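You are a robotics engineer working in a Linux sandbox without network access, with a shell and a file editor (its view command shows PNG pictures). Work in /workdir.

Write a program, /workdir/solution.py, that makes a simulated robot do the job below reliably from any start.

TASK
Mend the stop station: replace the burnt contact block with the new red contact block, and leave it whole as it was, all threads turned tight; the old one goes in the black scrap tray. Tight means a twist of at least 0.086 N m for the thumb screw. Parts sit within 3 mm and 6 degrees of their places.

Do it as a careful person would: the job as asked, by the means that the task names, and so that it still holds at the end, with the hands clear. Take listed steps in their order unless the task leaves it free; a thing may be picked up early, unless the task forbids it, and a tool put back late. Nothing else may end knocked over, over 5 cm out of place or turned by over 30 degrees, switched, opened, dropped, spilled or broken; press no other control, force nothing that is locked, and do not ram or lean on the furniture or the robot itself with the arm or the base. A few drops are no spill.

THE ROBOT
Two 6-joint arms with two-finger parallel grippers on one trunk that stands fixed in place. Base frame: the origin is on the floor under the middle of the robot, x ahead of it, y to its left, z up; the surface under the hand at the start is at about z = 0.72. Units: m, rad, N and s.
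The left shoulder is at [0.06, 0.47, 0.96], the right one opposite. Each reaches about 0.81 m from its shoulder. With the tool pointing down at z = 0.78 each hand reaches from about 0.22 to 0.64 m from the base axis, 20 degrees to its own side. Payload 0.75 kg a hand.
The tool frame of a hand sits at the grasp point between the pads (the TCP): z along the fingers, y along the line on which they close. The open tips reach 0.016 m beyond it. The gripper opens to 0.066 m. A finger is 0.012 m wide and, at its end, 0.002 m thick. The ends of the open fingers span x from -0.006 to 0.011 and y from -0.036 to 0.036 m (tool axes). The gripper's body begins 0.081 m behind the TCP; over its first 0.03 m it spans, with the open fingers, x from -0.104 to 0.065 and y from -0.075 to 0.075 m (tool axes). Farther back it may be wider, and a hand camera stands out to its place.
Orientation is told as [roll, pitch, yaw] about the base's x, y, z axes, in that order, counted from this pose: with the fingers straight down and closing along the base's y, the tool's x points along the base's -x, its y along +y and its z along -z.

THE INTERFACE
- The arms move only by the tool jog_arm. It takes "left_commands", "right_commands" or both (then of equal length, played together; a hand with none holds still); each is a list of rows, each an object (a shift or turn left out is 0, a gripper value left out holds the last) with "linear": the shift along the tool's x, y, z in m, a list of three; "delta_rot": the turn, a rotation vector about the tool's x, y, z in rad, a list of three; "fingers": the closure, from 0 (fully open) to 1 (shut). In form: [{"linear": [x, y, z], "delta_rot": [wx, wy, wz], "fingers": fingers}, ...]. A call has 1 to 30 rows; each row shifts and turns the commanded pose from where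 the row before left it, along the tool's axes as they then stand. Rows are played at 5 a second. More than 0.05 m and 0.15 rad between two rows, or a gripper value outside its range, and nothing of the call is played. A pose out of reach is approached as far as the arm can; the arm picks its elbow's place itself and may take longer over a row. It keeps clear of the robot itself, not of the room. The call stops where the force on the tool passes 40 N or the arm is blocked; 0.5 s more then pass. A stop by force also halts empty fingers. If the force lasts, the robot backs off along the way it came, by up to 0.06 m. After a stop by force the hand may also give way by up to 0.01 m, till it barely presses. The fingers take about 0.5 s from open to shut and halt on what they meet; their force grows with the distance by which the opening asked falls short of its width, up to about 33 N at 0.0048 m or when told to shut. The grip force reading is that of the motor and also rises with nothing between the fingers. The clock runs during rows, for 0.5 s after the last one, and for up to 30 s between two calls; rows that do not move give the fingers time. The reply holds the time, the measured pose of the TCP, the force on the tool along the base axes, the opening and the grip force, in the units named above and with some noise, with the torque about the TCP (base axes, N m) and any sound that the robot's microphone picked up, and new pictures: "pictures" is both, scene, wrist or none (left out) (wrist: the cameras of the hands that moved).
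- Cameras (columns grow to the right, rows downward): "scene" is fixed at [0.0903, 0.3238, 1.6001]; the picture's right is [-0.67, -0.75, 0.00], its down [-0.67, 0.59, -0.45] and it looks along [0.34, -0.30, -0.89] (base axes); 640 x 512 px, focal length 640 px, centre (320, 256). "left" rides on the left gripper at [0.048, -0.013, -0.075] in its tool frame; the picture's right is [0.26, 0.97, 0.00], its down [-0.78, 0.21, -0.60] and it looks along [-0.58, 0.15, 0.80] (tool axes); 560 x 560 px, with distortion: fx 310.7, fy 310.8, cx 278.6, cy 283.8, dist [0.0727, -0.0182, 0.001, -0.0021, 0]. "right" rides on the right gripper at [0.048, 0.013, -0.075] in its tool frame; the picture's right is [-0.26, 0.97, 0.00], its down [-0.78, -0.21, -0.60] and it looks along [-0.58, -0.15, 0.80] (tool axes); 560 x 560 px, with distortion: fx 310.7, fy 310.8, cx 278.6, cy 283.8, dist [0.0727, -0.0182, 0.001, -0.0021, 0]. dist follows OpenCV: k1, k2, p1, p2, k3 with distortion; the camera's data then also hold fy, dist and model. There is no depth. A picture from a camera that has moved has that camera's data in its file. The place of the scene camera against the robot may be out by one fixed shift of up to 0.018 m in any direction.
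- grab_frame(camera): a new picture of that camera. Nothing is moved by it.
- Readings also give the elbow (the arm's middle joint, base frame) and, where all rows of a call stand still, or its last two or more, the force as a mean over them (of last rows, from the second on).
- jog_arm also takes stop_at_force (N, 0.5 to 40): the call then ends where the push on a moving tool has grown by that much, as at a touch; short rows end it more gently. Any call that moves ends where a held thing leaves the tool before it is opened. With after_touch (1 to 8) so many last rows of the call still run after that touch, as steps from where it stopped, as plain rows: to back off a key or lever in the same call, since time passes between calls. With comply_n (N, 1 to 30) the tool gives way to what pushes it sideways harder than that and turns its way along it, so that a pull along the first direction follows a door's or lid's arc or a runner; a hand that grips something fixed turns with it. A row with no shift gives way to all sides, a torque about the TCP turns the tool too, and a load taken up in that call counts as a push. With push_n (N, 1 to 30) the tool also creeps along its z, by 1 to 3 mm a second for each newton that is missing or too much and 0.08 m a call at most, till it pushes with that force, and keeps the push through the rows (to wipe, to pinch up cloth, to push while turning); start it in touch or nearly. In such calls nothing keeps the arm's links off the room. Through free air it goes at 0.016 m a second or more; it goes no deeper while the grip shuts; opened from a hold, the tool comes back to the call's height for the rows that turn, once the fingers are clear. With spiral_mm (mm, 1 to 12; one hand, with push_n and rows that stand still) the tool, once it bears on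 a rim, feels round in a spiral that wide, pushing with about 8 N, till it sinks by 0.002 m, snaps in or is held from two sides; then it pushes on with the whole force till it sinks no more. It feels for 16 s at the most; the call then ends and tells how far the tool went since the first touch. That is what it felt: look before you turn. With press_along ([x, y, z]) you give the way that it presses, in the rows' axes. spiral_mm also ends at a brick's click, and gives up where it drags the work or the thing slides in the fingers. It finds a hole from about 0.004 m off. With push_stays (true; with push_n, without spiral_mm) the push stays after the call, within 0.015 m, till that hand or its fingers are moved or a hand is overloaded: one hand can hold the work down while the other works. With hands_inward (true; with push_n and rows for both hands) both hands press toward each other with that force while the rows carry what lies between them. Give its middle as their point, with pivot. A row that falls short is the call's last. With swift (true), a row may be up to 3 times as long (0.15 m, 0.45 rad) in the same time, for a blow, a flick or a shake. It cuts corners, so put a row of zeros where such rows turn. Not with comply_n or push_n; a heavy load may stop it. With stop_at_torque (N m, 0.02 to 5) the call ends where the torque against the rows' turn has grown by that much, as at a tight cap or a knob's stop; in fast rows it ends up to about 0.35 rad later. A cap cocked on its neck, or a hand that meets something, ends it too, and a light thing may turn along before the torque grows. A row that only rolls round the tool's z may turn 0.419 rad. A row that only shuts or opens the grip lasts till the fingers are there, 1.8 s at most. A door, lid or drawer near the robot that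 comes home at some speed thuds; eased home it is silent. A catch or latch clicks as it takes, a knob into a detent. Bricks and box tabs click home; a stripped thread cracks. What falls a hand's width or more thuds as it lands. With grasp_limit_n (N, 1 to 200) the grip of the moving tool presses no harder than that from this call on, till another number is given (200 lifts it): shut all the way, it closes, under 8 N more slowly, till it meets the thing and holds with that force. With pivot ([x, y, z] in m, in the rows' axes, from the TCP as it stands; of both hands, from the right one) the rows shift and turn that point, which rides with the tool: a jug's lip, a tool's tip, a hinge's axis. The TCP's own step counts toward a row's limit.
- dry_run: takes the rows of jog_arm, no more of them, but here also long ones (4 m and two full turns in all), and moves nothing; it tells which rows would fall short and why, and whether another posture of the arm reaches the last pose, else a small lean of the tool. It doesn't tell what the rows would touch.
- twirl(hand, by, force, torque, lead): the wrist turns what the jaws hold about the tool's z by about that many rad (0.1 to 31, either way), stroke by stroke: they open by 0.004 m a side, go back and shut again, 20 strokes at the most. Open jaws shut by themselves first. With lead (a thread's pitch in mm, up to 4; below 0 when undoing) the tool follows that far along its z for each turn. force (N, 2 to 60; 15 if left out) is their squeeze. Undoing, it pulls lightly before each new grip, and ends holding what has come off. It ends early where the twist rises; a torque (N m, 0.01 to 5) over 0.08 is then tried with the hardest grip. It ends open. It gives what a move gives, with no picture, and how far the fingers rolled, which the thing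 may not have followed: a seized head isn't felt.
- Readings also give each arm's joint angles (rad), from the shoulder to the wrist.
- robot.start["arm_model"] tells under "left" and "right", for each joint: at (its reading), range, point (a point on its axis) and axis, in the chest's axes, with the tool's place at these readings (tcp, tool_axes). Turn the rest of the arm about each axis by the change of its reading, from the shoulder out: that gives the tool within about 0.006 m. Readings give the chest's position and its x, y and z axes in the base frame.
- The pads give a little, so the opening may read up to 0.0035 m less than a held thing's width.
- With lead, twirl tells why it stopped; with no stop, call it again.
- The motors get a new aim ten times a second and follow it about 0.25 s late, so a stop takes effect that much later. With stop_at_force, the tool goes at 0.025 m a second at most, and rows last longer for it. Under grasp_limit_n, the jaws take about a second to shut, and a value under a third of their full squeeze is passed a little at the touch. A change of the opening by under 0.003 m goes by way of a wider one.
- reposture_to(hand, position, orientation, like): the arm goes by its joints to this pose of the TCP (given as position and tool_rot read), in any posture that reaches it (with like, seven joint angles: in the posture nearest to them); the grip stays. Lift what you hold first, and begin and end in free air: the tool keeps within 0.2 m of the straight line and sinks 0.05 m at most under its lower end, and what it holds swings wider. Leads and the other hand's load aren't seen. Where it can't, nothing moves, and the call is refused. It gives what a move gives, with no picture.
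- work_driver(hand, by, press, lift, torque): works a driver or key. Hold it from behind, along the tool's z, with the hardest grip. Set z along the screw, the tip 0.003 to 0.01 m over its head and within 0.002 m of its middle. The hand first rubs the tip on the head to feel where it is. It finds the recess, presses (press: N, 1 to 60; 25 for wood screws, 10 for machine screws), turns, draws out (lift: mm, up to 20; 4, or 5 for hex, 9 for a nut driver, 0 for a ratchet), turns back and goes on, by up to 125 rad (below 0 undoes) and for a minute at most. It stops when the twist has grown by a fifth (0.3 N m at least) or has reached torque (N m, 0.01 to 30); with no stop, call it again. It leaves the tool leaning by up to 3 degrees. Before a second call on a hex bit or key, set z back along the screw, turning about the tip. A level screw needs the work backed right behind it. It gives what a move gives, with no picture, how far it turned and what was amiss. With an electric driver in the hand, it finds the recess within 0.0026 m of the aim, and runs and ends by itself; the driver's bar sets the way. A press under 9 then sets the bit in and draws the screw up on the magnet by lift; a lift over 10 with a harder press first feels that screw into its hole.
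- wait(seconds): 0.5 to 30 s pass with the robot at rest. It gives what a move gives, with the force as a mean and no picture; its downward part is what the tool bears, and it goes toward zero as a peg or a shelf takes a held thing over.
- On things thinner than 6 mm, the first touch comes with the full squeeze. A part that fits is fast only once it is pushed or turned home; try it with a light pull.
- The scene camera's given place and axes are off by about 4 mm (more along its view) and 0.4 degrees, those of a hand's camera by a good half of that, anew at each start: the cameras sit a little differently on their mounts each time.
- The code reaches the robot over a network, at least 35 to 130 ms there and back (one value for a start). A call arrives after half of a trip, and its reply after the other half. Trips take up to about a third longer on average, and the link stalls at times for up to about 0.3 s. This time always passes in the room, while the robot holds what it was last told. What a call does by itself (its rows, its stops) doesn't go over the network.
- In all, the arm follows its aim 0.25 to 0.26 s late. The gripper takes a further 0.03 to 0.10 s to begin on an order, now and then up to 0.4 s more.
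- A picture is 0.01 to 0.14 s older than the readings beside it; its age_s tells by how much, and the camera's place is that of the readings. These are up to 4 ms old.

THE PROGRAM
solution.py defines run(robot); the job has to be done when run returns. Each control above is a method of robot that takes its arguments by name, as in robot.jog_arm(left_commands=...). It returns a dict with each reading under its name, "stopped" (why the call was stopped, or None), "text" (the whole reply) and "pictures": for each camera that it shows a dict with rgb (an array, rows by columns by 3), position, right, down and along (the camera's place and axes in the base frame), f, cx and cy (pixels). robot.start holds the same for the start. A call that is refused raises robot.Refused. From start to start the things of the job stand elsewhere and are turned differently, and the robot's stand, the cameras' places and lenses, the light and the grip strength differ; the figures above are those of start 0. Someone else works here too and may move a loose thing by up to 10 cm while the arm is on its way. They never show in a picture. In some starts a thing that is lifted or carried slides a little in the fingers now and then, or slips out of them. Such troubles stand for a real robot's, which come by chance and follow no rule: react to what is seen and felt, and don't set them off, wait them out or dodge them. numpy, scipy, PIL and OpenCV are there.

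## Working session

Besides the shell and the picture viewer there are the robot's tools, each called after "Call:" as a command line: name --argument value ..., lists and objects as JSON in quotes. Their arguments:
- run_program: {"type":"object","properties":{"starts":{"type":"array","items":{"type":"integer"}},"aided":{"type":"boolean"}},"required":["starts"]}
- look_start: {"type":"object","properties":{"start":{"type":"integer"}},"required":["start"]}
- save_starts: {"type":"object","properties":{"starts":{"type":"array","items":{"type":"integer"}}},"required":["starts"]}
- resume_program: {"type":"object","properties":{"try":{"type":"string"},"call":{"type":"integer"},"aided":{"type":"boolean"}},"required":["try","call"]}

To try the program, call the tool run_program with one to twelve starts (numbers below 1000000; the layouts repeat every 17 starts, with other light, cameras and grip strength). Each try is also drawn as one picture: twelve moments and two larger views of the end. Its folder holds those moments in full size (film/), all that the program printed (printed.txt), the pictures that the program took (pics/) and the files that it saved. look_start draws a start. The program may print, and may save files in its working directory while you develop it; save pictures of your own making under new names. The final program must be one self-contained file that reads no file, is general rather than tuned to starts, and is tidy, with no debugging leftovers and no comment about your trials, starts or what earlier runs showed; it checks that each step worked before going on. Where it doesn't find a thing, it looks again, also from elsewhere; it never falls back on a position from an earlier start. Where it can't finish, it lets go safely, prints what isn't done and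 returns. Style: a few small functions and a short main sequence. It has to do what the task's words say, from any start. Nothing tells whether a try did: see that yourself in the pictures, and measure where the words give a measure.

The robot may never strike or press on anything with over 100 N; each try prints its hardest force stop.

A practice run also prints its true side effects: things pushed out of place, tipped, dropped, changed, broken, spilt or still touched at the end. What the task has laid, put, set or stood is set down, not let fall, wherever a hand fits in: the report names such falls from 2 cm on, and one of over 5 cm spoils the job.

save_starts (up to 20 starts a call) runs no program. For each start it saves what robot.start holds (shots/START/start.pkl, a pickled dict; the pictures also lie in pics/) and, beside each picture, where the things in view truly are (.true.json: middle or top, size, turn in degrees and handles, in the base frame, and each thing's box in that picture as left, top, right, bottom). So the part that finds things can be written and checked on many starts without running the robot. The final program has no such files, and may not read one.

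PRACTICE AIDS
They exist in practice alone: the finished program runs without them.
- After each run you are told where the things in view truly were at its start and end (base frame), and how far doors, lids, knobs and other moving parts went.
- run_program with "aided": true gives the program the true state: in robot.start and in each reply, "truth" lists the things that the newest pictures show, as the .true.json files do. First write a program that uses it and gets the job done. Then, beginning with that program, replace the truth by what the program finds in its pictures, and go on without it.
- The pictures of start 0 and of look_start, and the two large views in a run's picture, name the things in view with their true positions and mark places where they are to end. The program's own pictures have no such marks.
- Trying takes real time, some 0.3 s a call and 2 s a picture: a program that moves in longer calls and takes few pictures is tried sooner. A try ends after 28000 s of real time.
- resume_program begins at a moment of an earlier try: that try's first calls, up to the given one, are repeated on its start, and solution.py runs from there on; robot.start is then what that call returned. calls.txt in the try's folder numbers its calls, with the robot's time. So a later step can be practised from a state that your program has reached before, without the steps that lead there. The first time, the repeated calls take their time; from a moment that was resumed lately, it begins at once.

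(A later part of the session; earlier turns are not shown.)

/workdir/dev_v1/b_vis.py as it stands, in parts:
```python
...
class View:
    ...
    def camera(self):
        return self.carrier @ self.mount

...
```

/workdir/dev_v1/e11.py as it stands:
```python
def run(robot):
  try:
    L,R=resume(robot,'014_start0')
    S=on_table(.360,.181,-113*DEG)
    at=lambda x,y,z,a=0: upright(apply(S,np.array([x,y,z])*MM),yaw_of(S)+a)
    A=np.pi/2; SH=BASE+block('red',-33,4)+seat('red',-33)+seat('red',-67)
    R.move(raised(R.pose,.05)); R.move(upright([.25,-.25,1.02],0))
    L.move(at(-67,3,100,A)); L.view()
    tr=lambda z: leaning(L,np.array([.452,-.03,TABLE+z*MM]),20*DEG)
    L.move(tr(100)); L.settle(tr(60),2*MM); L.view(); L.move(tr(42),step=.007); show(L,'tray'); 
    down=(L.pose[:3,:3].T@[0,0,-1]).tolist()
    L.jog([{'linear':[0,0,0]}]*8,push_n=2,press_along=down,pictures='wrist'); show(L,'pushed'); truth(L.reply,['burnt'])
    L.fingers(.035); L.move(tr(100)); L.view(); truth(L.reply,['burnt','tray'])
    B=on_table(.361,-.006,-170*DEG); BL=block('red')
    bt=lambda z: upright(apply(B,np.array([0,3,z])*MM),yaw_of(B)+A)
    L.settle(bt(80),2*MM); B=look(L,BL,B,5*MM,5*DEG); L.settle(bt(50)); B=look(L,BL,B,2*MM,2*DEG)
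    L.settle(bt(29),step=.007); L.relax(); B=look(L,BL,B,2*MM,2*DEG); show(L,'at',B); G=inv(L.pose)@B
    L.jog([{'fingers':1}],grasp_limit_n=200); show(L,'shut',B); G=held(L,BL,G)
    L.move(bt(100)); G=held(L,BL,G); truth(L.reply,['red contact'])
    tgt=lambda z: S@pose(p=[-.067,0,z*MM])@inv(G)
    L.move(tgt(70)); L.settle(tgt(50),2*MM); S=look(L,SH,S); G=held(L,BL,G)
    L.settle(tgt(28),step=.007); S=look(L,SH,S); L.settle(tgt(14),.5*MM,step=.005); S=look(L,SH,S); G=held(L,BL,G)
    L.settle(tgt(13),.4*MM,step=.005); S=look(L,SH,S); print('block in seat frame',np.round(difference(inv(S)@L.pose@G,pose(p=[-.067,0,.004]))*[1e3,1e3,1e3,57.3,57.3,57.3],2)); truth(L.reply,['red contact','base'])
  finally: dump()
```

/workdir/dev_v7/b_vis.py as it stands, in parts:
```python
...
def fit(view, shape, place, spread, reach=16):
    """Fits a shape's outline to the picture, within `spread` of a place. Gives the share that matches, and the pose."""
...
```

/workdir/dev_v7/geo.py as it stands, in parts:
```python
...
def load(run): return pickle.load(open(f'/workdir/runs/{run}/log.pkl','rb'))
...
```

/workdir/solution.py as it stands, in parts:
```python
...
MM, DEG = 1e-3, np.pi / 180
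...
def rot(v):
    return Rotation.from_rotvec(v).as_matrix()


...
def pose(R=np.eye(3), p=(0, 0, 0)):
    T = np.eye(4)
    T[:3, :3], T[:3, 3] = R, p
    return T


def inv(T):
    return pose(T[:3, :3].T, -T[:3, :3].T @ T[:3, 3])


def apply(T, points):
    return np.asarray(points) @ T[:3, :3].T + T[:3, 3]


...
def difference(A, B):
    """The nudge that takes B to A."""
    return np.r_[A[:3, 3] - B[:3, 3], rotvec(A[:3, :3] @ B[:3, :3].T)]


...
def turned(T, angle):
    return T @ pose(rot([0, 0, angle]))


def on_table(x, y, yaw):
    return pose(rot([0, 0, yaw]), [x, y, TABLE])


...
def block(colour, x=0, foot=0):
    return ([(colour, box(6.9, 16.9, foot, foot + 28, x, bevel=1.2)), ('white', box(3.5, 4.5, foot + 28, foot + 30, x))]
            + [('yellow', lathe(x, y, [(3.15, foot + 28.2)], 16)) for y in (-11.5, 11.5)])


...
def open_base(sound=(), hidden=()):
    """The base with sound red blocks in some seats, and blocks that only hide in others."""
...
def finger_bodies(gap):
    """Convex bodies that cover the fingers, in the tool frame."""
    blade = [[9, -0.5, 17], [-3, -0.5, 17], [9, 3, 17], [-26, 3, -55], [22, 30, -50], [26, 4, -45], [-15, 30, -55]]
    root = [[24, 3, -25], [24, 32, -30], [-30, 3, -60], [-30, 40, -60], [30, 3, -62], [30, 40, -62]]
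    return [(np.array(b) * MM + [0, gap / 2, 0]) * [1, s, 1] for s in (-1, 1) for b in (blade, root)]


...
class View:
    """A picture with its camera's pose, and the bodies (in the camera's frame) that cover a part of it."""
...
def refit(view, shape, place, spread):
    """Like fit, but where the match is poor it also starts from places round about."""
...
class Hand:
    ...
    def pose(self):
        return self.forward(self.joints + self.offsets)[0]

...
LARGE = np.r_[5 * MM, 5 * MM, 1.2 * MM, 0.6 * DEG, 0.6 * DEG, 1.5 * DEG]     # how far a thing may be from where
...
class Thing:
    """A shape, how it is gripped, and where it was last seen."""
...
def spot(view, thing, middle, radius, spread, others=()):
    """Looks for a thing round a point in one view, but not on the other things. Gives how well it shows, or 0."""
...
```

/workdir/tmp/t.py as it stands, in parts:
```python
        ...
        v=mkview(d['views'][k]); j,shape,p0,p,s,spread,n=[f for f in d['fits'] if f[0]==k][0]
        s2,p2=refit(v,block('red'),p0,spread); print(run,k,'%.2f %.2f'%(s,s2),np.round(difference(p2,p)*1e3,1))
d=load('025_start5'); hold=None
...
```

View /workdir/runs/060_start1066/film.png

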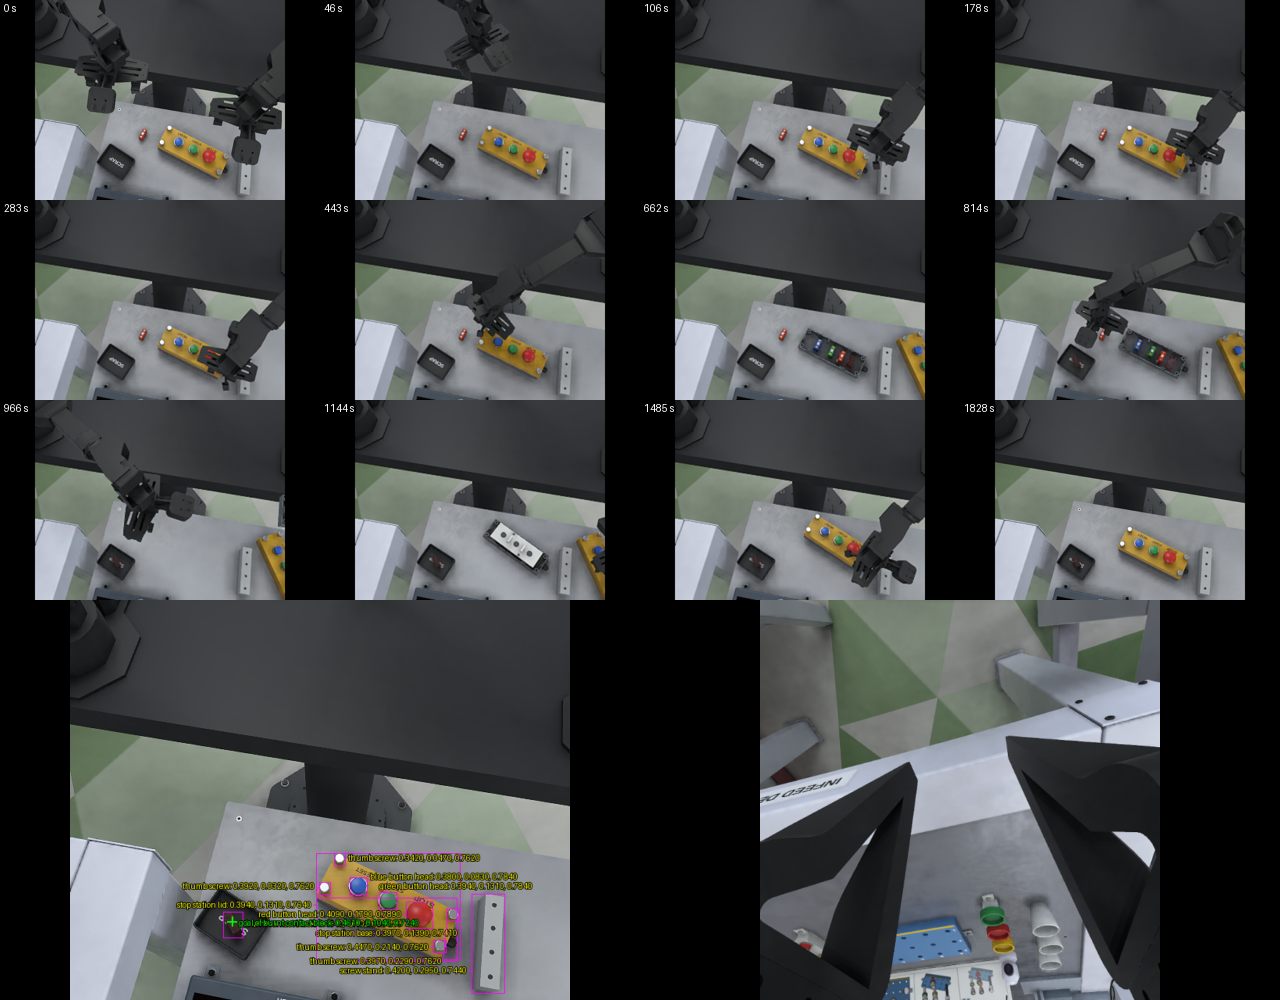

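```bash
cd /workdir; cat > tmp/sheet.py <<'E'
import glob,os,cv2,numpy as np,sys
run,a,b=sys.argv[1],int(sys.argv[2]),int(sys.argv[3]); S=int(sys.argv[4]) if len(sys.argv)>4 else 200; C=1600//S
num=lambda p:int(os.path.basename(p).split('_')[0])
fs=[f for f in sorted(glob.glob(f'runs/{run}/pics/*.png'),key=num) if a<=num(f)<=b]
tiles=[]
for f in fs:
    im=cv2.resize(cv2.imread(f),(S,S),interpolation=cv2.INTER_AREA); cv2.putText(im,os.path.basename(f)[:5],(3,16),0,.55,(0,0,255),2); tiles.append(im)
while len(tiles)%C: tiles.append(tiles[0]*0)
cv2.imwrite('tmp/m.png',np.vstack([np.hstack(tiles[i:i+C]) for i in range(0,len(tiles),C)])); print(len(fs))
E
ls runs/060_start1066/pics/*scene.png | sed 's/.*\///' | tr '\n' ' '; python3 tmp/sheet.py 060_start1066 400 660
```

```text
000_scene.png 004_scene.png 044_scene.png 049_scene.png 321_scene.png 516_scene.png 544_scene.png 52
```

View /workdir/tmp/m.png

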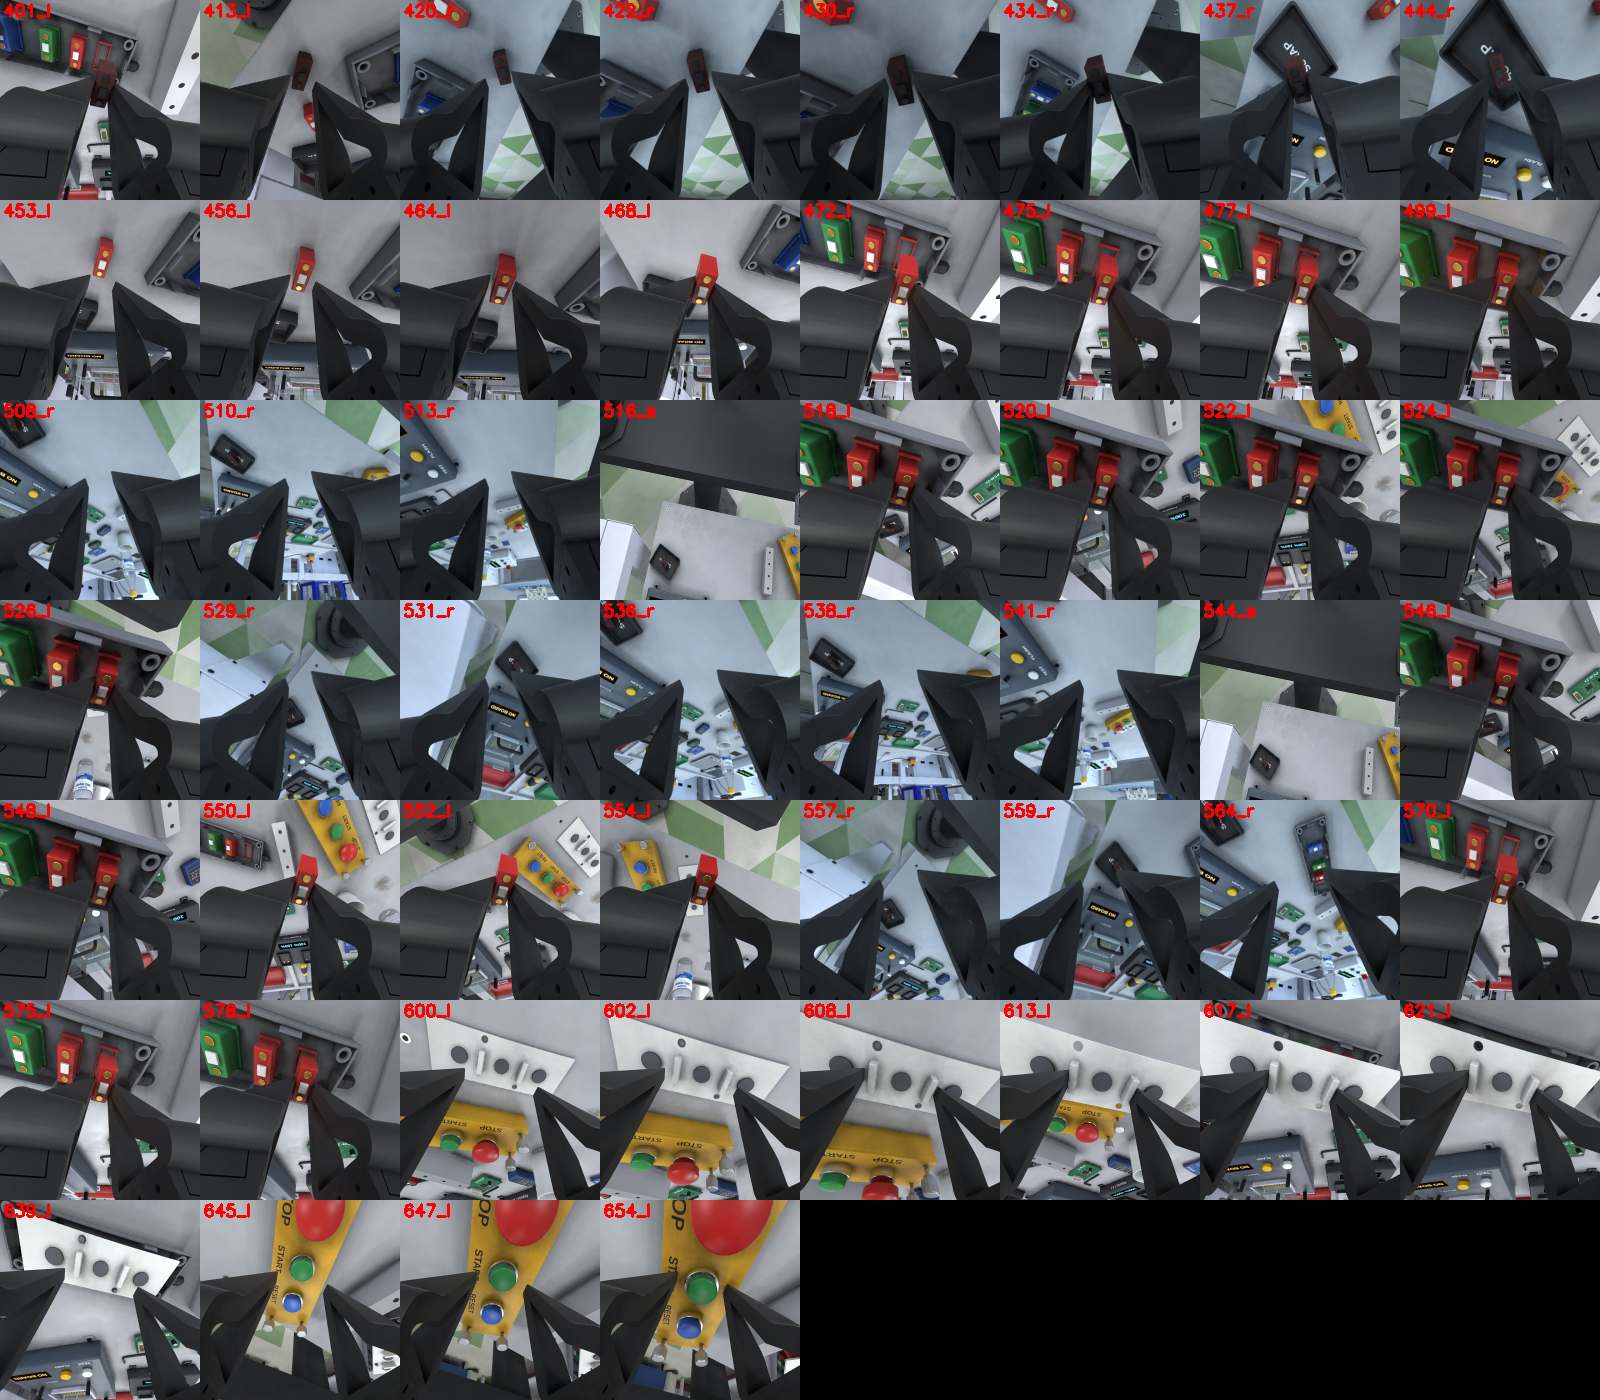

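```bash
cd /workdir; export OMP_NUM_THREADS=1; cat > tmp/an.py <<'E'
import json,sys,numpy as np,cv2
sys.path.insert(0,'/workdir')
from solution import *
np.set_printoptions(precision=1,suppress=True,linewidth=200)
def V(n):
    p=f'runs/060_start1066/pics/{n}_left'; d=json.load(open(p+'.json')); d['rgb']=cv2.imread(p+'.png')[...,::-1]; return View(d)
mm=lambda d:np.array(d)*[1e3,1e3,1e3,57.3,57.3,57.3]
import pickle
L=pickle.load(open('runs/057_start1015/log.pkl','rb')); mount=L['views'][20]['mount']
def cov(v): v.covers=[apply(inv(mount),b) for b in finger_bodies(.013)]; return v
base=Thing('base',open_base([-33]),LARGE)
v=cov(V(472)); rough=np.r_[8*MM,8*MM,10*MM,5*DEG,5*DEG,3*DEG]
base.place=on_table(.39,.13,-107*DEG); print(spot(v,base,base.place[:3,3],.06,rough),base.place[:3,3]*1e3)
rel=inv(v.camera)@base.place
f=[x for x in L['fits'] if len(x[1])==4 and x[1][0][0]=='red' and x[0]>=0 and L['views'][x[0]]['gap']<.015][-1]
hold=inv(L['views'][f[0]]['camera'])@f[3]
prev=base.place
for n in (472,475,477,499,518,524,548,570,575,578):
    v=cov(V(n))
    best=max((refit(v,block('red'),v.camera@hold@pose(rot([a,0,0])),np.repeat([4*MM,8*DEG],3)) for a in (0,.15,-.15)),key=lambda x:x[0]); s1,b=best
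    v.covers+=[apply(inv(v.camera)@b,p) for _,p in block('red')]
    guesses=[prev]+[b@pose(rot([0,0,fl]))@inv(pose(p=[-.067,0,.004+h])) for fl in (0,np.pi) for h in (0,.004,.011,.019,.045)]
    s2,p=max((refit(v,base.shape,g,rough) for g in guesses),key=lambda x:x[0]); prev=p
    r=inv(p@pose(p=[-.067,0,.004]))@b
    if r[0,0]<0: r=turned(r,np.pi)
    print(n,'%.2f %.2f'%(s1,s2),'block in seat',mm(difference(r,np.eye(4))),'in cam',mm(difference(inv(v.camera)@b,hold)))
E
python3 tmp/an.py; awk '/STEP 13/,/STEP 14/' runs/057_start1015/log.txt | cut -c1-150 | tail -22;  awk '/STEP 13/,/STEP 14/' runs/057_start1032/log.txt | cut -c1-150 | tail -14
```

```text
0.9486271740794614 [389.8 130.3 717. ]
472 0.83 0.99 block in seat [-0.6 -1.7 43.  -0.2 -0.2  0.3] in cam [ 4.2  7.7 -1.  -1.1  3.6  2.8]
475 0.82 0.97 block in seat [-0.1 -0.2 18.7 -0.3 -0.2  0.9] in cam [ 4.3  7.6 -1.  -1.   3.9  2.7]
477 0.80 0.96 block in seat [-0.7 -0.3 10.  -0.  -0.2  1.6] in cam [ 4.5  7.6 -0.6 -0.9  4.5  2.3]
499 0.73 0.97 block in seat [ 2.5 -4.7  2.8 -4.8 -5.   2.3] in cam [ 2.4  6.3 -6.4  3.   2.7 -1.6]
518 0.79 0.91 block in seat [ 2.6 -5.   3.7 -4.2 -4.7  0.9] in cam [ 2.5  6.8 -7.2  2.   2.6  0.1]
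524 0.72 0.97 block in seat [ 2.5 -4.8  3.2 -4.4 -4.9  1.6] in cam [ 2.6  6.6 -6.8  2.3  3.2 -0.4]
548 0.76 0.96 block in seat [ 2.5 -5.1  3.7 -4.3 -4.8  1.2] in cam [ 2.7  6.8 -7.2  1.9  3.2 -0. ]
570 0.80 0.98 block in seat [ 3.3  2.4 42.3  1.  -6.1  0.9] in cam [ 1.9  7.1  0.4 -3.4  0.3 -1. ]
575 0.81 0.97 block in seat [ 3.1  0.1 16.6  2.2 -7.1 -0.1] in cam [ 0.7  5.7  2.5 -5.  -2.3 -2. ]
578 0.79 0.98 block in seat [ 3.1  0.1 10.7  0.1 -8.2  0.4] in cam [-0.3  5.6  2.2 -4.5 -3.7 -3.3]
 839.8 STEP 13 fit_new [] real 641 cpu 33
 864.4   look 82 l new block 0.94 [ 2.  -0.1 -0.5  0.  -0.   0.3] at [ 0.367 -0.039  0.719] 74 true [0.36, -0.038, 0.735] 74.0 tilt 0
 867.4   look 83 l new block 0.84 [ 0.1 -0.1  0.  -0.   0.  -0.4] at [ 0.367 -0.039  0.719] 74 true [0.36, -0.038, 0.735] 74.0 tilt 0
 876.7   look 84 l new block 0.86 [ 0.3  0.3  0.2  0.  -0.   0.3] at [ 0.367 -0.039  0.72 ] 74 true [0.36, -0.038, 0.735] 74.0 tilt 0
 877.8   grasp left new block gap 13.1 off [-2.9 -3.4  4.8 -0.6  0.6  0. ] lean 10
 884.4   held 85 l new block 0.98 [-0.6 -2.7 -1.1 -0.1 -1.  -0.3] gap 13.1 true [0.358, -0.04, 0.809] 75.0 tilt 0
 893.3   held 86 l new block 0.88 kept gap 13.1 true [0.402, 0.194, 0.783] 68.0 tilt 1
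 893.3   look 86 l base 0.95 [ 0.2  0.2  0.2  0.2 -0.   0.3] at [0.384 0.132 0.72 ] -112 true [0.381, 0.141, 0.741] -112.0 tilt 0
 896.0   held 87 l new block 0.89 kept gap 13.1 true [0.401, 0.195, 0.757] 68.0 tilt 1
 896.0   look 87 l base 0.92 [-0.1  0.1  0.2 -0.1 -0.  -0.2] at [0.384 0.132 0.72 ] -112 true [0.381, 0.141, 0.741] -112.0 tilt 0
 902.3   held 88 l new block 0.89 kept gap 13.1 true [0.402, 0.194, 0.751] 68.0 tilt 1
 902.3   look 88 l base 0.91 [ 0.  -0.  -0.2  0.   0.1  0.1] at [0.384 0.132 0.72 ] -112 true [0.381, 0.141, 0.741] -112.0 tilt 0
 904.6     move [-0.6 -0.1 -1.6 -0.2  0.3 -0. ] [-4.0, 2.5, 2.9]
 905.7     move [ 0.8  0.4  0.3  0.1 -0.2  0.1] [1.3, -0.8, 0.1]
 907.9     move [-0.3 -0.5 -1.4 -0.2  0.2 -0.2] [-3.1, 2.2, 3.4]
 909.2     move [ 0.9  0.7 -0.2  0.2 -0.2 -0.3] [-2.0, 1.3, 0.1]
 911.4     move [ 0.1  0.5 -0.4  0.1  0.   0.3] [1.4, -0.4, 4.5]
 912.3     move [-0.   0.7 -0.5  0.1  0.1  0.2] [-4.6, 3.6, 2.8]
 913.3     ! left snap 
 913.3     move [ 0.5  0.3 -0.1  0.  -0.   0. ] [-5.7, 5.9, 4.4]
 915.8   press left 10 [-0.1 -0.4 -0.9  0.  -0.  -0.2] [-9.9, 9.0, 17.5] z 3.6
 919.9 STEP 14 fit_plate [] real 690 cpu 36
 887.4   held 87 l new block 0.94 kept gap 12.9 true [0.404, 0.198, 0.758] 74.0 tilt 1
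 887.4   look 87 l base 0.88 [-0.  -0.   0.   0.1  0.1  0.1] at [0.391 0.134 0.72 ] -106 true [0.388, 0.142, 0.741] -106.0 tilt 0
 889.8   held 88 l new block 0.90 kept gap 12.9 true [0.404, 0.198, 0.75] 74.0 tilt 1
 889.8   look 88 l base 0.88 [ 0.2 -0.2  0.1 -0.1  0.1  0. ] at [0.391 0.134 0.72 ] -106 true [0.388, 0.142, 0.741] -106.0 tilt 0
 892.7     move [ 1.  -0.8  0.9 -0.2 -0.1  0.1] [-4.6, 3.6, 3.4]
 894.9     move [-0.5  0.4 -1.3  0.   0.2 -0.1] [-3.3, 2.4, 2.4]
 896.4     move [ 0.2  0.5 -0.4  0.1 -0.  -0. ] [1.1, -0.6, 0.8]
 897.8     move [ 0.4  0.4  0.6  0.1 -0.2  0.3] [-2.2, 2.0, 5.0]
 898.8     move [-0.3  0.  -1.1  0.   0.1 -0.3] [-5.8, 3.3, 4.5]
 899.9     move [ 0.3 -0.2  0.3 -0.1  0.  -0.2] [-2.6, 0.2, 4.3]
 901.3     move [ 0.3 -0.4  0.5 -0.1 -0.1 -0.3] [-1.3, 2.5, 5.9]
 903.8     ! left snap 
 903.8   press left 10 [ 0.1  0.2 -0.9  0.  -0.   0. ] [-4.9, 4.2, 14.0] z 4.3
 907.6 STEP 14 fit_plate [] real 713 cpu 35
```

```bash
cd /workdir; python3 - <<'E'
import cv2,numpy as np
ims=[cv2.imread(f'runs/060_start1066/pics/{n}_left.png')[20:340,60:520] for n in (477,499,518,578)]
cv2.imwrite('tmp/m.png',cv2.resize(np.vstack([np.hstack(ims[:2]),np.hstack(ims[2:])]),None,fx=1.5,fy=1.5,interpolation=cv2.INTER_CUBIC))
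L=[l.split() for l in open('runs/060_start1066/calls.txt')]
t=[float(l[1]) for l in L]
print(' '.join('%s:%.1f'%(L[i][0],t[i]-t[i-1]) for i in range(len(L)) if 820<t[i]<880))
E
grep -l "jams" runs/*/log.txt | tr '\n' ' '; grep -h "jams\|go home" runs/*/printed.txt | sort | uniq -c
```

```text
409:1.5 410:0.8 411:1.5 412:0.8 413:0.7 414:1.1 415:1.0 416:3.2 417:2.5 418:1.2 419:6.0 420:1.0 421:0.7 422:1.0 423:1.4 424:0.7 425:1.0 426:1.2 427:0.9 428:1.0 429:1.4 430:0.9 431:0.8 432:0.9 433:1.2 434:1.9 435:1.4 436:1.5 437:2.8 438:1.3 439:1.6 440:1.5 441:1.6 442:1.5 443:2.0 444:1.1 445:0.9 446:1.0 447:0.7 448:0.9 449:3.3
runs/027_start18/log.txt runs/027_start74/log.txt runs/030_start129/log.txt runs/030_start220/log.txt runs/037_start248/log.txt runs/038_start270/log.txt runs/046_start352/log.txt runs/046_start353/log.txt      10 Trouble: the lid jams on its way in
      2 Trouble: the new block jams on its way in
      9 Trouble: the plate jams on its way in
```

View /workdir/tmp/m.png

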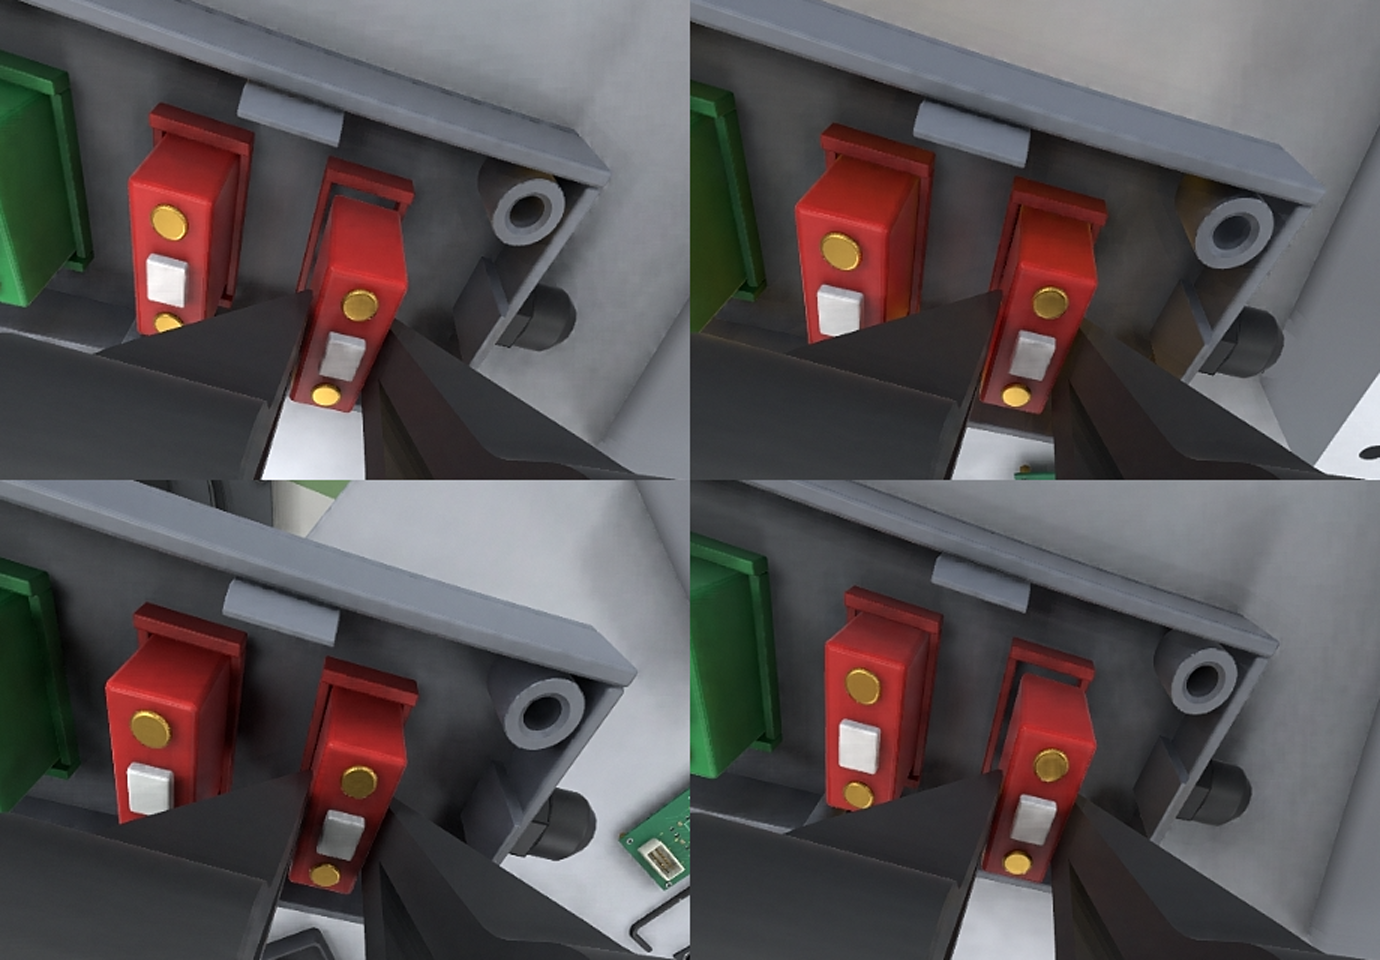

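```bash
cd /workdir; export OMP_NUM_THREADS=1; python3 - <<'E'
s=open('tmp/an.py').read()
s=s.replace("    v.covers+=","    if n==472: H=inv(v.camera)@b\n    b=v.camera@H; s1=fit(v,block('red'),b,np.full(6,1e-6),2)[0]\n    v.covers+=").replace(",'in cam',mm(difference(inv(v.camera)@b,hold))","")
exec(s)
E
for r in runs/0[345]*_start*; do [ -f $r/log.txt ] && grep -q "press left 10" $r/log.txt && echo $(grep -c "! left.*snap" $r/log.txt) $(grep "press left 10" $r/log.txt | tail -1 | awk '{print $NF}'); done | sort | awk '{a[$1]=a[$1]" "$2} END{for(k in a) print k":"a[k]}'; grep -l "new block jams" runs/*/printed.txt; grep -h "  ! " runs/05[27]*/log.txt | grep -v "stopped" | awk '{$1="";print}' | sort | uniq -c
```

```text
0.9486271740794614 [389.8 130.3 717. ]
472 0.83 0.99 block in seat [-0.6 -1.7 43.  -0.2 -0.2  0.3]
475 0.84 0.97 block in seat [ 0.  -0.2 18.7 -0.1 -0.2  0.6]
477 0.79 0.96 block in seat [-0.4 -0.4 10.4  0.2 -0.3  0.6]
499 0.66 0.99 block in seat [-0.3 -0.5 -0.2 -1.6 -0.2 -0.1]
518 0.51 0.92 block in seat [ 0.1 -0.5 -0.2 -1.7 -1.3 -0.3]
524 0.51 0.98 block in seat [ 0.1 -0.4 -0.3 -1.7 -1.5 -0.4]
548 0.52 0.97 block in seat [ 0.2 -0.4 -0.2 -1.7 -1.8 -0.4]
570 0.59 0.98 block in seat [ 1.1  1.2 43.6 -2.5 -1.7  0.6]
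575 0.29 0.98 block in seat [-0.2 -1.7 20.4 -3.5 -0.7  0.6]
578 0.24 0.99 block in seat [-1.2 -1.6 14.4 -5.6  0.2  1.1]
1: 2.4 2.7 2.7 2.9 3.2 3.4 3.5 3.5 3.6 3.6 3.6 3.6 3.7 3.7 3.7 3.7 3.7 3.7 3.8 3.8 3.8 3.8 3.8 3.8 3.8 3.8 3.9 3.9 3.9 3.9 4.0 4.0 4.0 4.0 4.0 4.1 4.2 4.2 4.2 4.3 4.3 4.4 4.4 4.5 4.6 4.6 4.7 4.7 4.9 5.1 5.4
runs/046_start353/printed.txt
runs/060_start1066/printed.txt
     12  ! left pop
     12  ! left snap
```

```bash
cd /workdir; ls; md5sum solution.py; cat dev/e_hand.py
```

```text
dev
dev_v1
dev_v2
dev_v3
dev_v4
dev_v5
dev_v6
dev_v7
log.txt
mk.sh
pics
runs
shots
solution.py
start0
tmp
d5b3e576e6b4a1ac5b9e6bbd1ddc5747  solution.py


# ---------------------------------------------------------------- handling things

CARRY = 0.075                       # height of a carried thing's underside over the table
OFF_PAD = pose(p=[-3 * MM, 0, 0])   # from the middle of the pads to the tool's frame
HEAD_TOP, HEAD_GRIP, HEAD_OPEN = 72, 79, 0.025
PITCH, TRAVEL, STROKE = 0.8, 5, 5.5
TIGHT = 0.086                       # the twist, N m, from which a screw counts as tight


def approach(hand, thing, local, heights):
    """Brings the tool, or its load, down by steps (mm) to a pose in a thing's frame, measuring the thing at each."""
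    for height in heights:
        target = thing.place @ raised(local, height * MM) @ inv(hand.hold)
        hand.settle(hand.drawn_in(target) if height > 15 else target, (0.6 + height / 25) * MM, (6 + height / 3) * MM)
        if height == 0:
            hand.relax()
        view = look(hand, thing, 0.03 * (height > 40))
    return view


def handiest(hand, groups, tool_for, station):
    """From the first group with a choice in reach, the one that keeps the gripper's broad side nearest the station."""
    def cost(choice):
        tool = tool_for(choice)
        roll = wrap(yaw_of(tool) - hand.bearing(tool[:3, 3]))
        return np.linalg.norm((apply(tool, [-0.1, 0, 0]) - station.place[:3, 3])[:2]) + 0.04 * abs(roll)

    for spare, group in product((8 * MM, 1 * MM), groups):
        choices = [c for c in group if all(hand.reaches(hand.farther(tool_for(c), by)) for by in (spare, -spare))]
        if choices:
            return min(choices, key=cost)
    return None


def grip_on(hand, thing, station):
    """The tool's pose in a thing's frame at which the hand can grip it, as squarely as it may; or None."""
    def grip(yaw, lean, righted):
        tilt = rot(righted * difference(inv(thing.place) @ thing.level, np.eye(4))[3:])
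        return pose(tilt, [0, 0, thing.height * MM]) @ upright([0, 0, 0], yaw) @ pose(rot([0, lean * DEG, 0])) @ OFF_PAD

    groups = ([grip(yaw, sign * lean, righted) for yaw in thing.yaws for sign in (1, -1)]
              for lean in thing.leans for righted in (0, 0.35, 0.7, 1)[:4 if thing.askew else 1])
    return handiest(hand, groups, lambda grip: thing.place @ grip, station)


def landing(hand, place, station, leans=(0,)):
    """The pose in which the hand can set its load down on a place, tipping it as little as it may."""
    groups = ([turned(place, flip) @ pose(rot([sign * lean * DEG, 0, 0]))
               for flip in np.arange(len(hand.load.yaws)) * np.pi for sign in (1, -1)] for lean in leans)
    choice = handiest(hand, groups, lambda choice: choice @ inv(hand.hold), station)
    if choice is None:
        raise Trouble(f'the place for the {hand.load.name} is out of reach')
    return choice


def grasp(hand, thing, grip, guide):
    """Shuts the fingers on a thing, steering by a guide: the thing itself, or what it sits in."""
    if grip is None:
        raise Trouble(f'the {thing.name} is out of reach')
    inside = inv(guide.place) @ thing.place
    above = thing.place @ raised(grip, 0.05)
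    hand.hover(above, max(above[2, 3], CLEAR))
    hand.fingers(thing.opening)
    approach(hand, guide, inside @ grip, (45, 20, 0))
    thing.place = guide.place @ inside
    hand.fingers(0, thing.squeeze)
    if abs(hand.gap - thing.width) > 3 * MM:
        raise Trouble(f'the fingers missed the {thing.name}')
    hand.span = hand.gap


def carry_height(hand):
    """The height of the tool at which its load clears the things on the table."""
    return hand.pose[2, 3] + TABLE + CARRY - apply(hand.pose @ hand.hold, hand.load.points)[:, 2].min()


def lift(hand, thing):
    hand.load, hand.hold = thing, inv(hand.pose) @ thing.place
    hand.rise(hand.pose[2, 3] + 0.015, 0.003)
    hand.rise(carry_height(hand), 0.012)
    picture(hand)


def carry(hand, place):
    hand.hover(place @ inv(hand.hold), carry_height(hand))


def release(hand, rest):
    """Opens the fingers and draws them up; the load then rests with its frame this high over the table."""
    thing = hand.load
    thing.place, thing.rest = hand.pose @ hand.hold, rest
    hand.load, hand.hold = None, np.eye(4)
    hand.fingers(max(thing.opening, hand.span + 8 * MM))
    hand.rise(hand.pose[2, 3] + 0.035, 0.007)


def set_down(hand, place, floor=0):
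    """Lowers the load until a floor (so high over the table) bears it, and lets go."""
    thing = hand.load
    place = raised(place, TABLE + floor - apply(place, thing.points)[:, 2].min())
    carry(hand, place)
    hand.move(raised(place, 0.012) @ inv(hand.hold), 0.012)
    hand.move(raised(place, 0.001) @ inv(hand.hold), 0.003)
    hand.press(4)
    if (hand.pose @ hand.hold)[2, 3] > place[2, 3] + 7 * MM:
        raise Trouble(f'the {thing.name} met something on its way down')
    release(hand, floor - thing.points[:, 2].min())
    thing.fallen = False


def push_home(hand, base, seat, mouth, force):
    """Steps the load down into a seat, which begins to guide it at the height of its mouth (mm), and lets go."""
    def stands_off(height):
        return 'snap' not in hand.heard and (hand.pose @ hand.hold - base.place @ seat)[2, 3] > height

    thing, hand.heard = hand.load, ''
    hand.settle(raised(base.place @ seat, (mouth + 4) * MM) @ inv(hand.hold), 0.5 * MM, 0.004)
    for height in np.arange(mouth + 2.5, -0.6, -1.5) * MM:
        for _ in range(4):
            hand.move(raised(base.place @ seat, height) @ inv(hand.hold), 0.001)
            if not stands_off(height + 2.5 * MM):
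                break
        else:
            raise Trouble(f'the {thing.name} jams on its way in')
    hand.press(force)
    if stands_off(2.5 * MM):
        raise Trouble(f'the {thing.name} does not go home')
    release(hand, seat[2, 3])


def seated(thing, base):
    """Whether the lid or the plate sits flat on the base."""
    miss = difference(thing.place, base.place)
    return np.linalg.norm(miss[:2]) < 0.02 and abs(miss[2]) < 3 * MM and np.linalg.norm(miss[3:5]) < 2 * DEG


def rust_in(view, tray):
    """How much (square mm) of the tray's inside shows the colour of the burnt block."""
    inside = np.dstack(np.meshgrid(np.arange(-44, 45), np.arange(-32, 33), [18])) * MM
    rust, shows = view.sample(view.layer('rust'), apply(tray.place, inside))
    return ((rust > 40) & shows).sum()


def leaning_in(hand, base, seat):
    """A pose in the base's frame with the fingertips on the blue block, a bent wrist, and room over a seat."""
    def cost(tool):
        pressed = raised(base.place @ tool, -5 * MM)
        if not hand.reaches(pressed):
            return np.inf
        joints = hand.joints_for(pressed)
        apart = abs(apply(inv(seat) @ tool, np.vstack([RAIL, PADDLE])))[:, None, :2] - [[0.08, 0.022], [0.028, 0.104]]
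        room = np.linalg.norm(np.maximum(apart, 0), axis=2).min()
        return 0.03 * abs(joints[3]) - 0.15 * min(joints[4], 0.5) - 2 * min(room, 0.035)

    turns = [rot([0, 0, yaw * DEG]) @ rot([0, -lean * DEG, 0]) @ DOWN @ rot([0, 0, roll * DEG])
             for roll in (0, 45, -45) for lean in (45, 38, 31) for yaw in range(135, 226, 15)]
    return min((pose(R, np.array([51, -10, 32]) * MM - R @ [7.5 * MM, 0, 16.4 * MM]) for R in turns), key=cost)


def hold_down(hand, base, seat):
    """Presses the base to the table with shut fingers, so that the other hand can pull a block from a seat."""
    place, local = base.place, leaning_in(hand, base, seat)
    hand.other.park()
    hand.rise(HIGH)
    hand.move(hand.drawn_in(raised(base.place @ local, 0.16)))
    approach(hand, base, local, (70,))
    hand.fingers(0)
    approach(hand, base, local, (25, 7))
    for height in (4, 1.5, -0.5):
        hand.move(raised(base.place @ local, height * MM), 0.002)
    hand.press(8, push_stays=True)
    if hand.pose[2, 3] < (base.place @ local)[2, 3] - 6 * MM:
        raise Trouble('the fingers slid off the blue block')
    hand.state, base.place = 'pressing', place


def screw_rise(hand, lid, screw):
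    """How far (mm) a screw's head stands over the lid: the height at which its far rim shows against the yellow."""
    inward = np.arctan2(-screw[1] / 26, -screw[0] / 95)
    tools = [upright(np.r_[screw, 105] * MM, inward + turn * DEG) @ pose(p=[0.012, 0, 0]) for turn in (0, 35, -35)]
    local = next((tool for tool in tools if hand.reaches(hand.drawn_in(lid.place @ tool))), tools[0])
    hand.hover(lid.place @ local)
    hand.fingers(OPEN)
    hand.settle(hand.drawn_in(lid.place @ local), 3 * MM, 0.02)
    view = look(hand, lid, 0.03)
    away = np.array(screw) * MM - apply(inv(lid.place), view.camera[:3, 3])[:2]
    a, rises = np.meshgrid(np.arctan2(away[1], away[0]) + np.linspace(-0.8, 0.8, 21), np.arange(-3, 15, 0.25))
    inner, outer = (view.sample(view.layer('yellow'), apply(lid.place, MM * np.dstack(
        [screw[0] + r * np.cos(a), screw[1] + r * np.sin(a), HEAD_TOP + rises])))[0] for r in (7.4, 8.6))
    return rises[(outer - inner).mean(1).argmax(), 0]


def over_screw(hand, lid, screw, height, way):
    """The tool over a screw, its wrist wound up for a stroke (way 1 tightens, -1 undoes)."""
    point = lid.at(*screw, height)
    return upright(point, hand.bearing(point) + way * STROKE / 2)


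def reach_screw(hand, lid, screw, way):
    hand.hover(over_screw(hand, lid, screw, HEAD_GRIP, way))
    hand.fingers(HEAD_OPEN)
    hand.settle(over_screw(hand, lid, screw, HEAD_GRIP + 22, way), 1.5 * MM, 0.02)


def stroke(hand, lid, screw, rise, rows, squeeze=30, **stop):
    """Grips a screw's head, rolls, lets go and winds back. Gives the screw's new rise, and whether it resisted."""
    look(hand, lid)
    target = upright(lid.at(*screw, HEAD_GRIP + rise), yaw_of(hand.pose))
    if not hand.near(target, 1.5 * MM):
        hand.settle(target, 0.9 * MM)
        hand.relax()
    before, angle = hand.joints[5], sum(row['delta_rot'][2] for row in rows)
    stopped = hand.jog([grip_row(0)] + rows + [STILL], grasp_limit_n=squeeze, **stop)['stopped']
    if stopped:
        hand.lead, angle = np.zeros(6), abs(hand.joints[5] - before)
    if not 0.012 < hand.gap < 0.018 or (stopped and 'torque' not in stopped):
        raise Trouble('the fingers lost the screw')
    hand.play([grip_row(HEAD_OPEN), STILL, STILL] + roll_rows(-angle))
    return np.clip(rise - PITCH * angle / (2 * np.pi), 0, TRAVEL), bool(stopped)


def pull_tight(hand, lid, screw, rise):
    """Turns a screw that resists on till the fingers slip. Gives whether it then bears the twist asked for."""
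    def resists():
        return stroke(hand, lid, screw, rise, roll_rows(0.035) * 14, stop_at_torque=1.1 * TIGHT)[1]

    if not resists():
        return False
    stroke(hand, lid, screw, rise, roll_rows(0.15) * 6)
    return resists()
```

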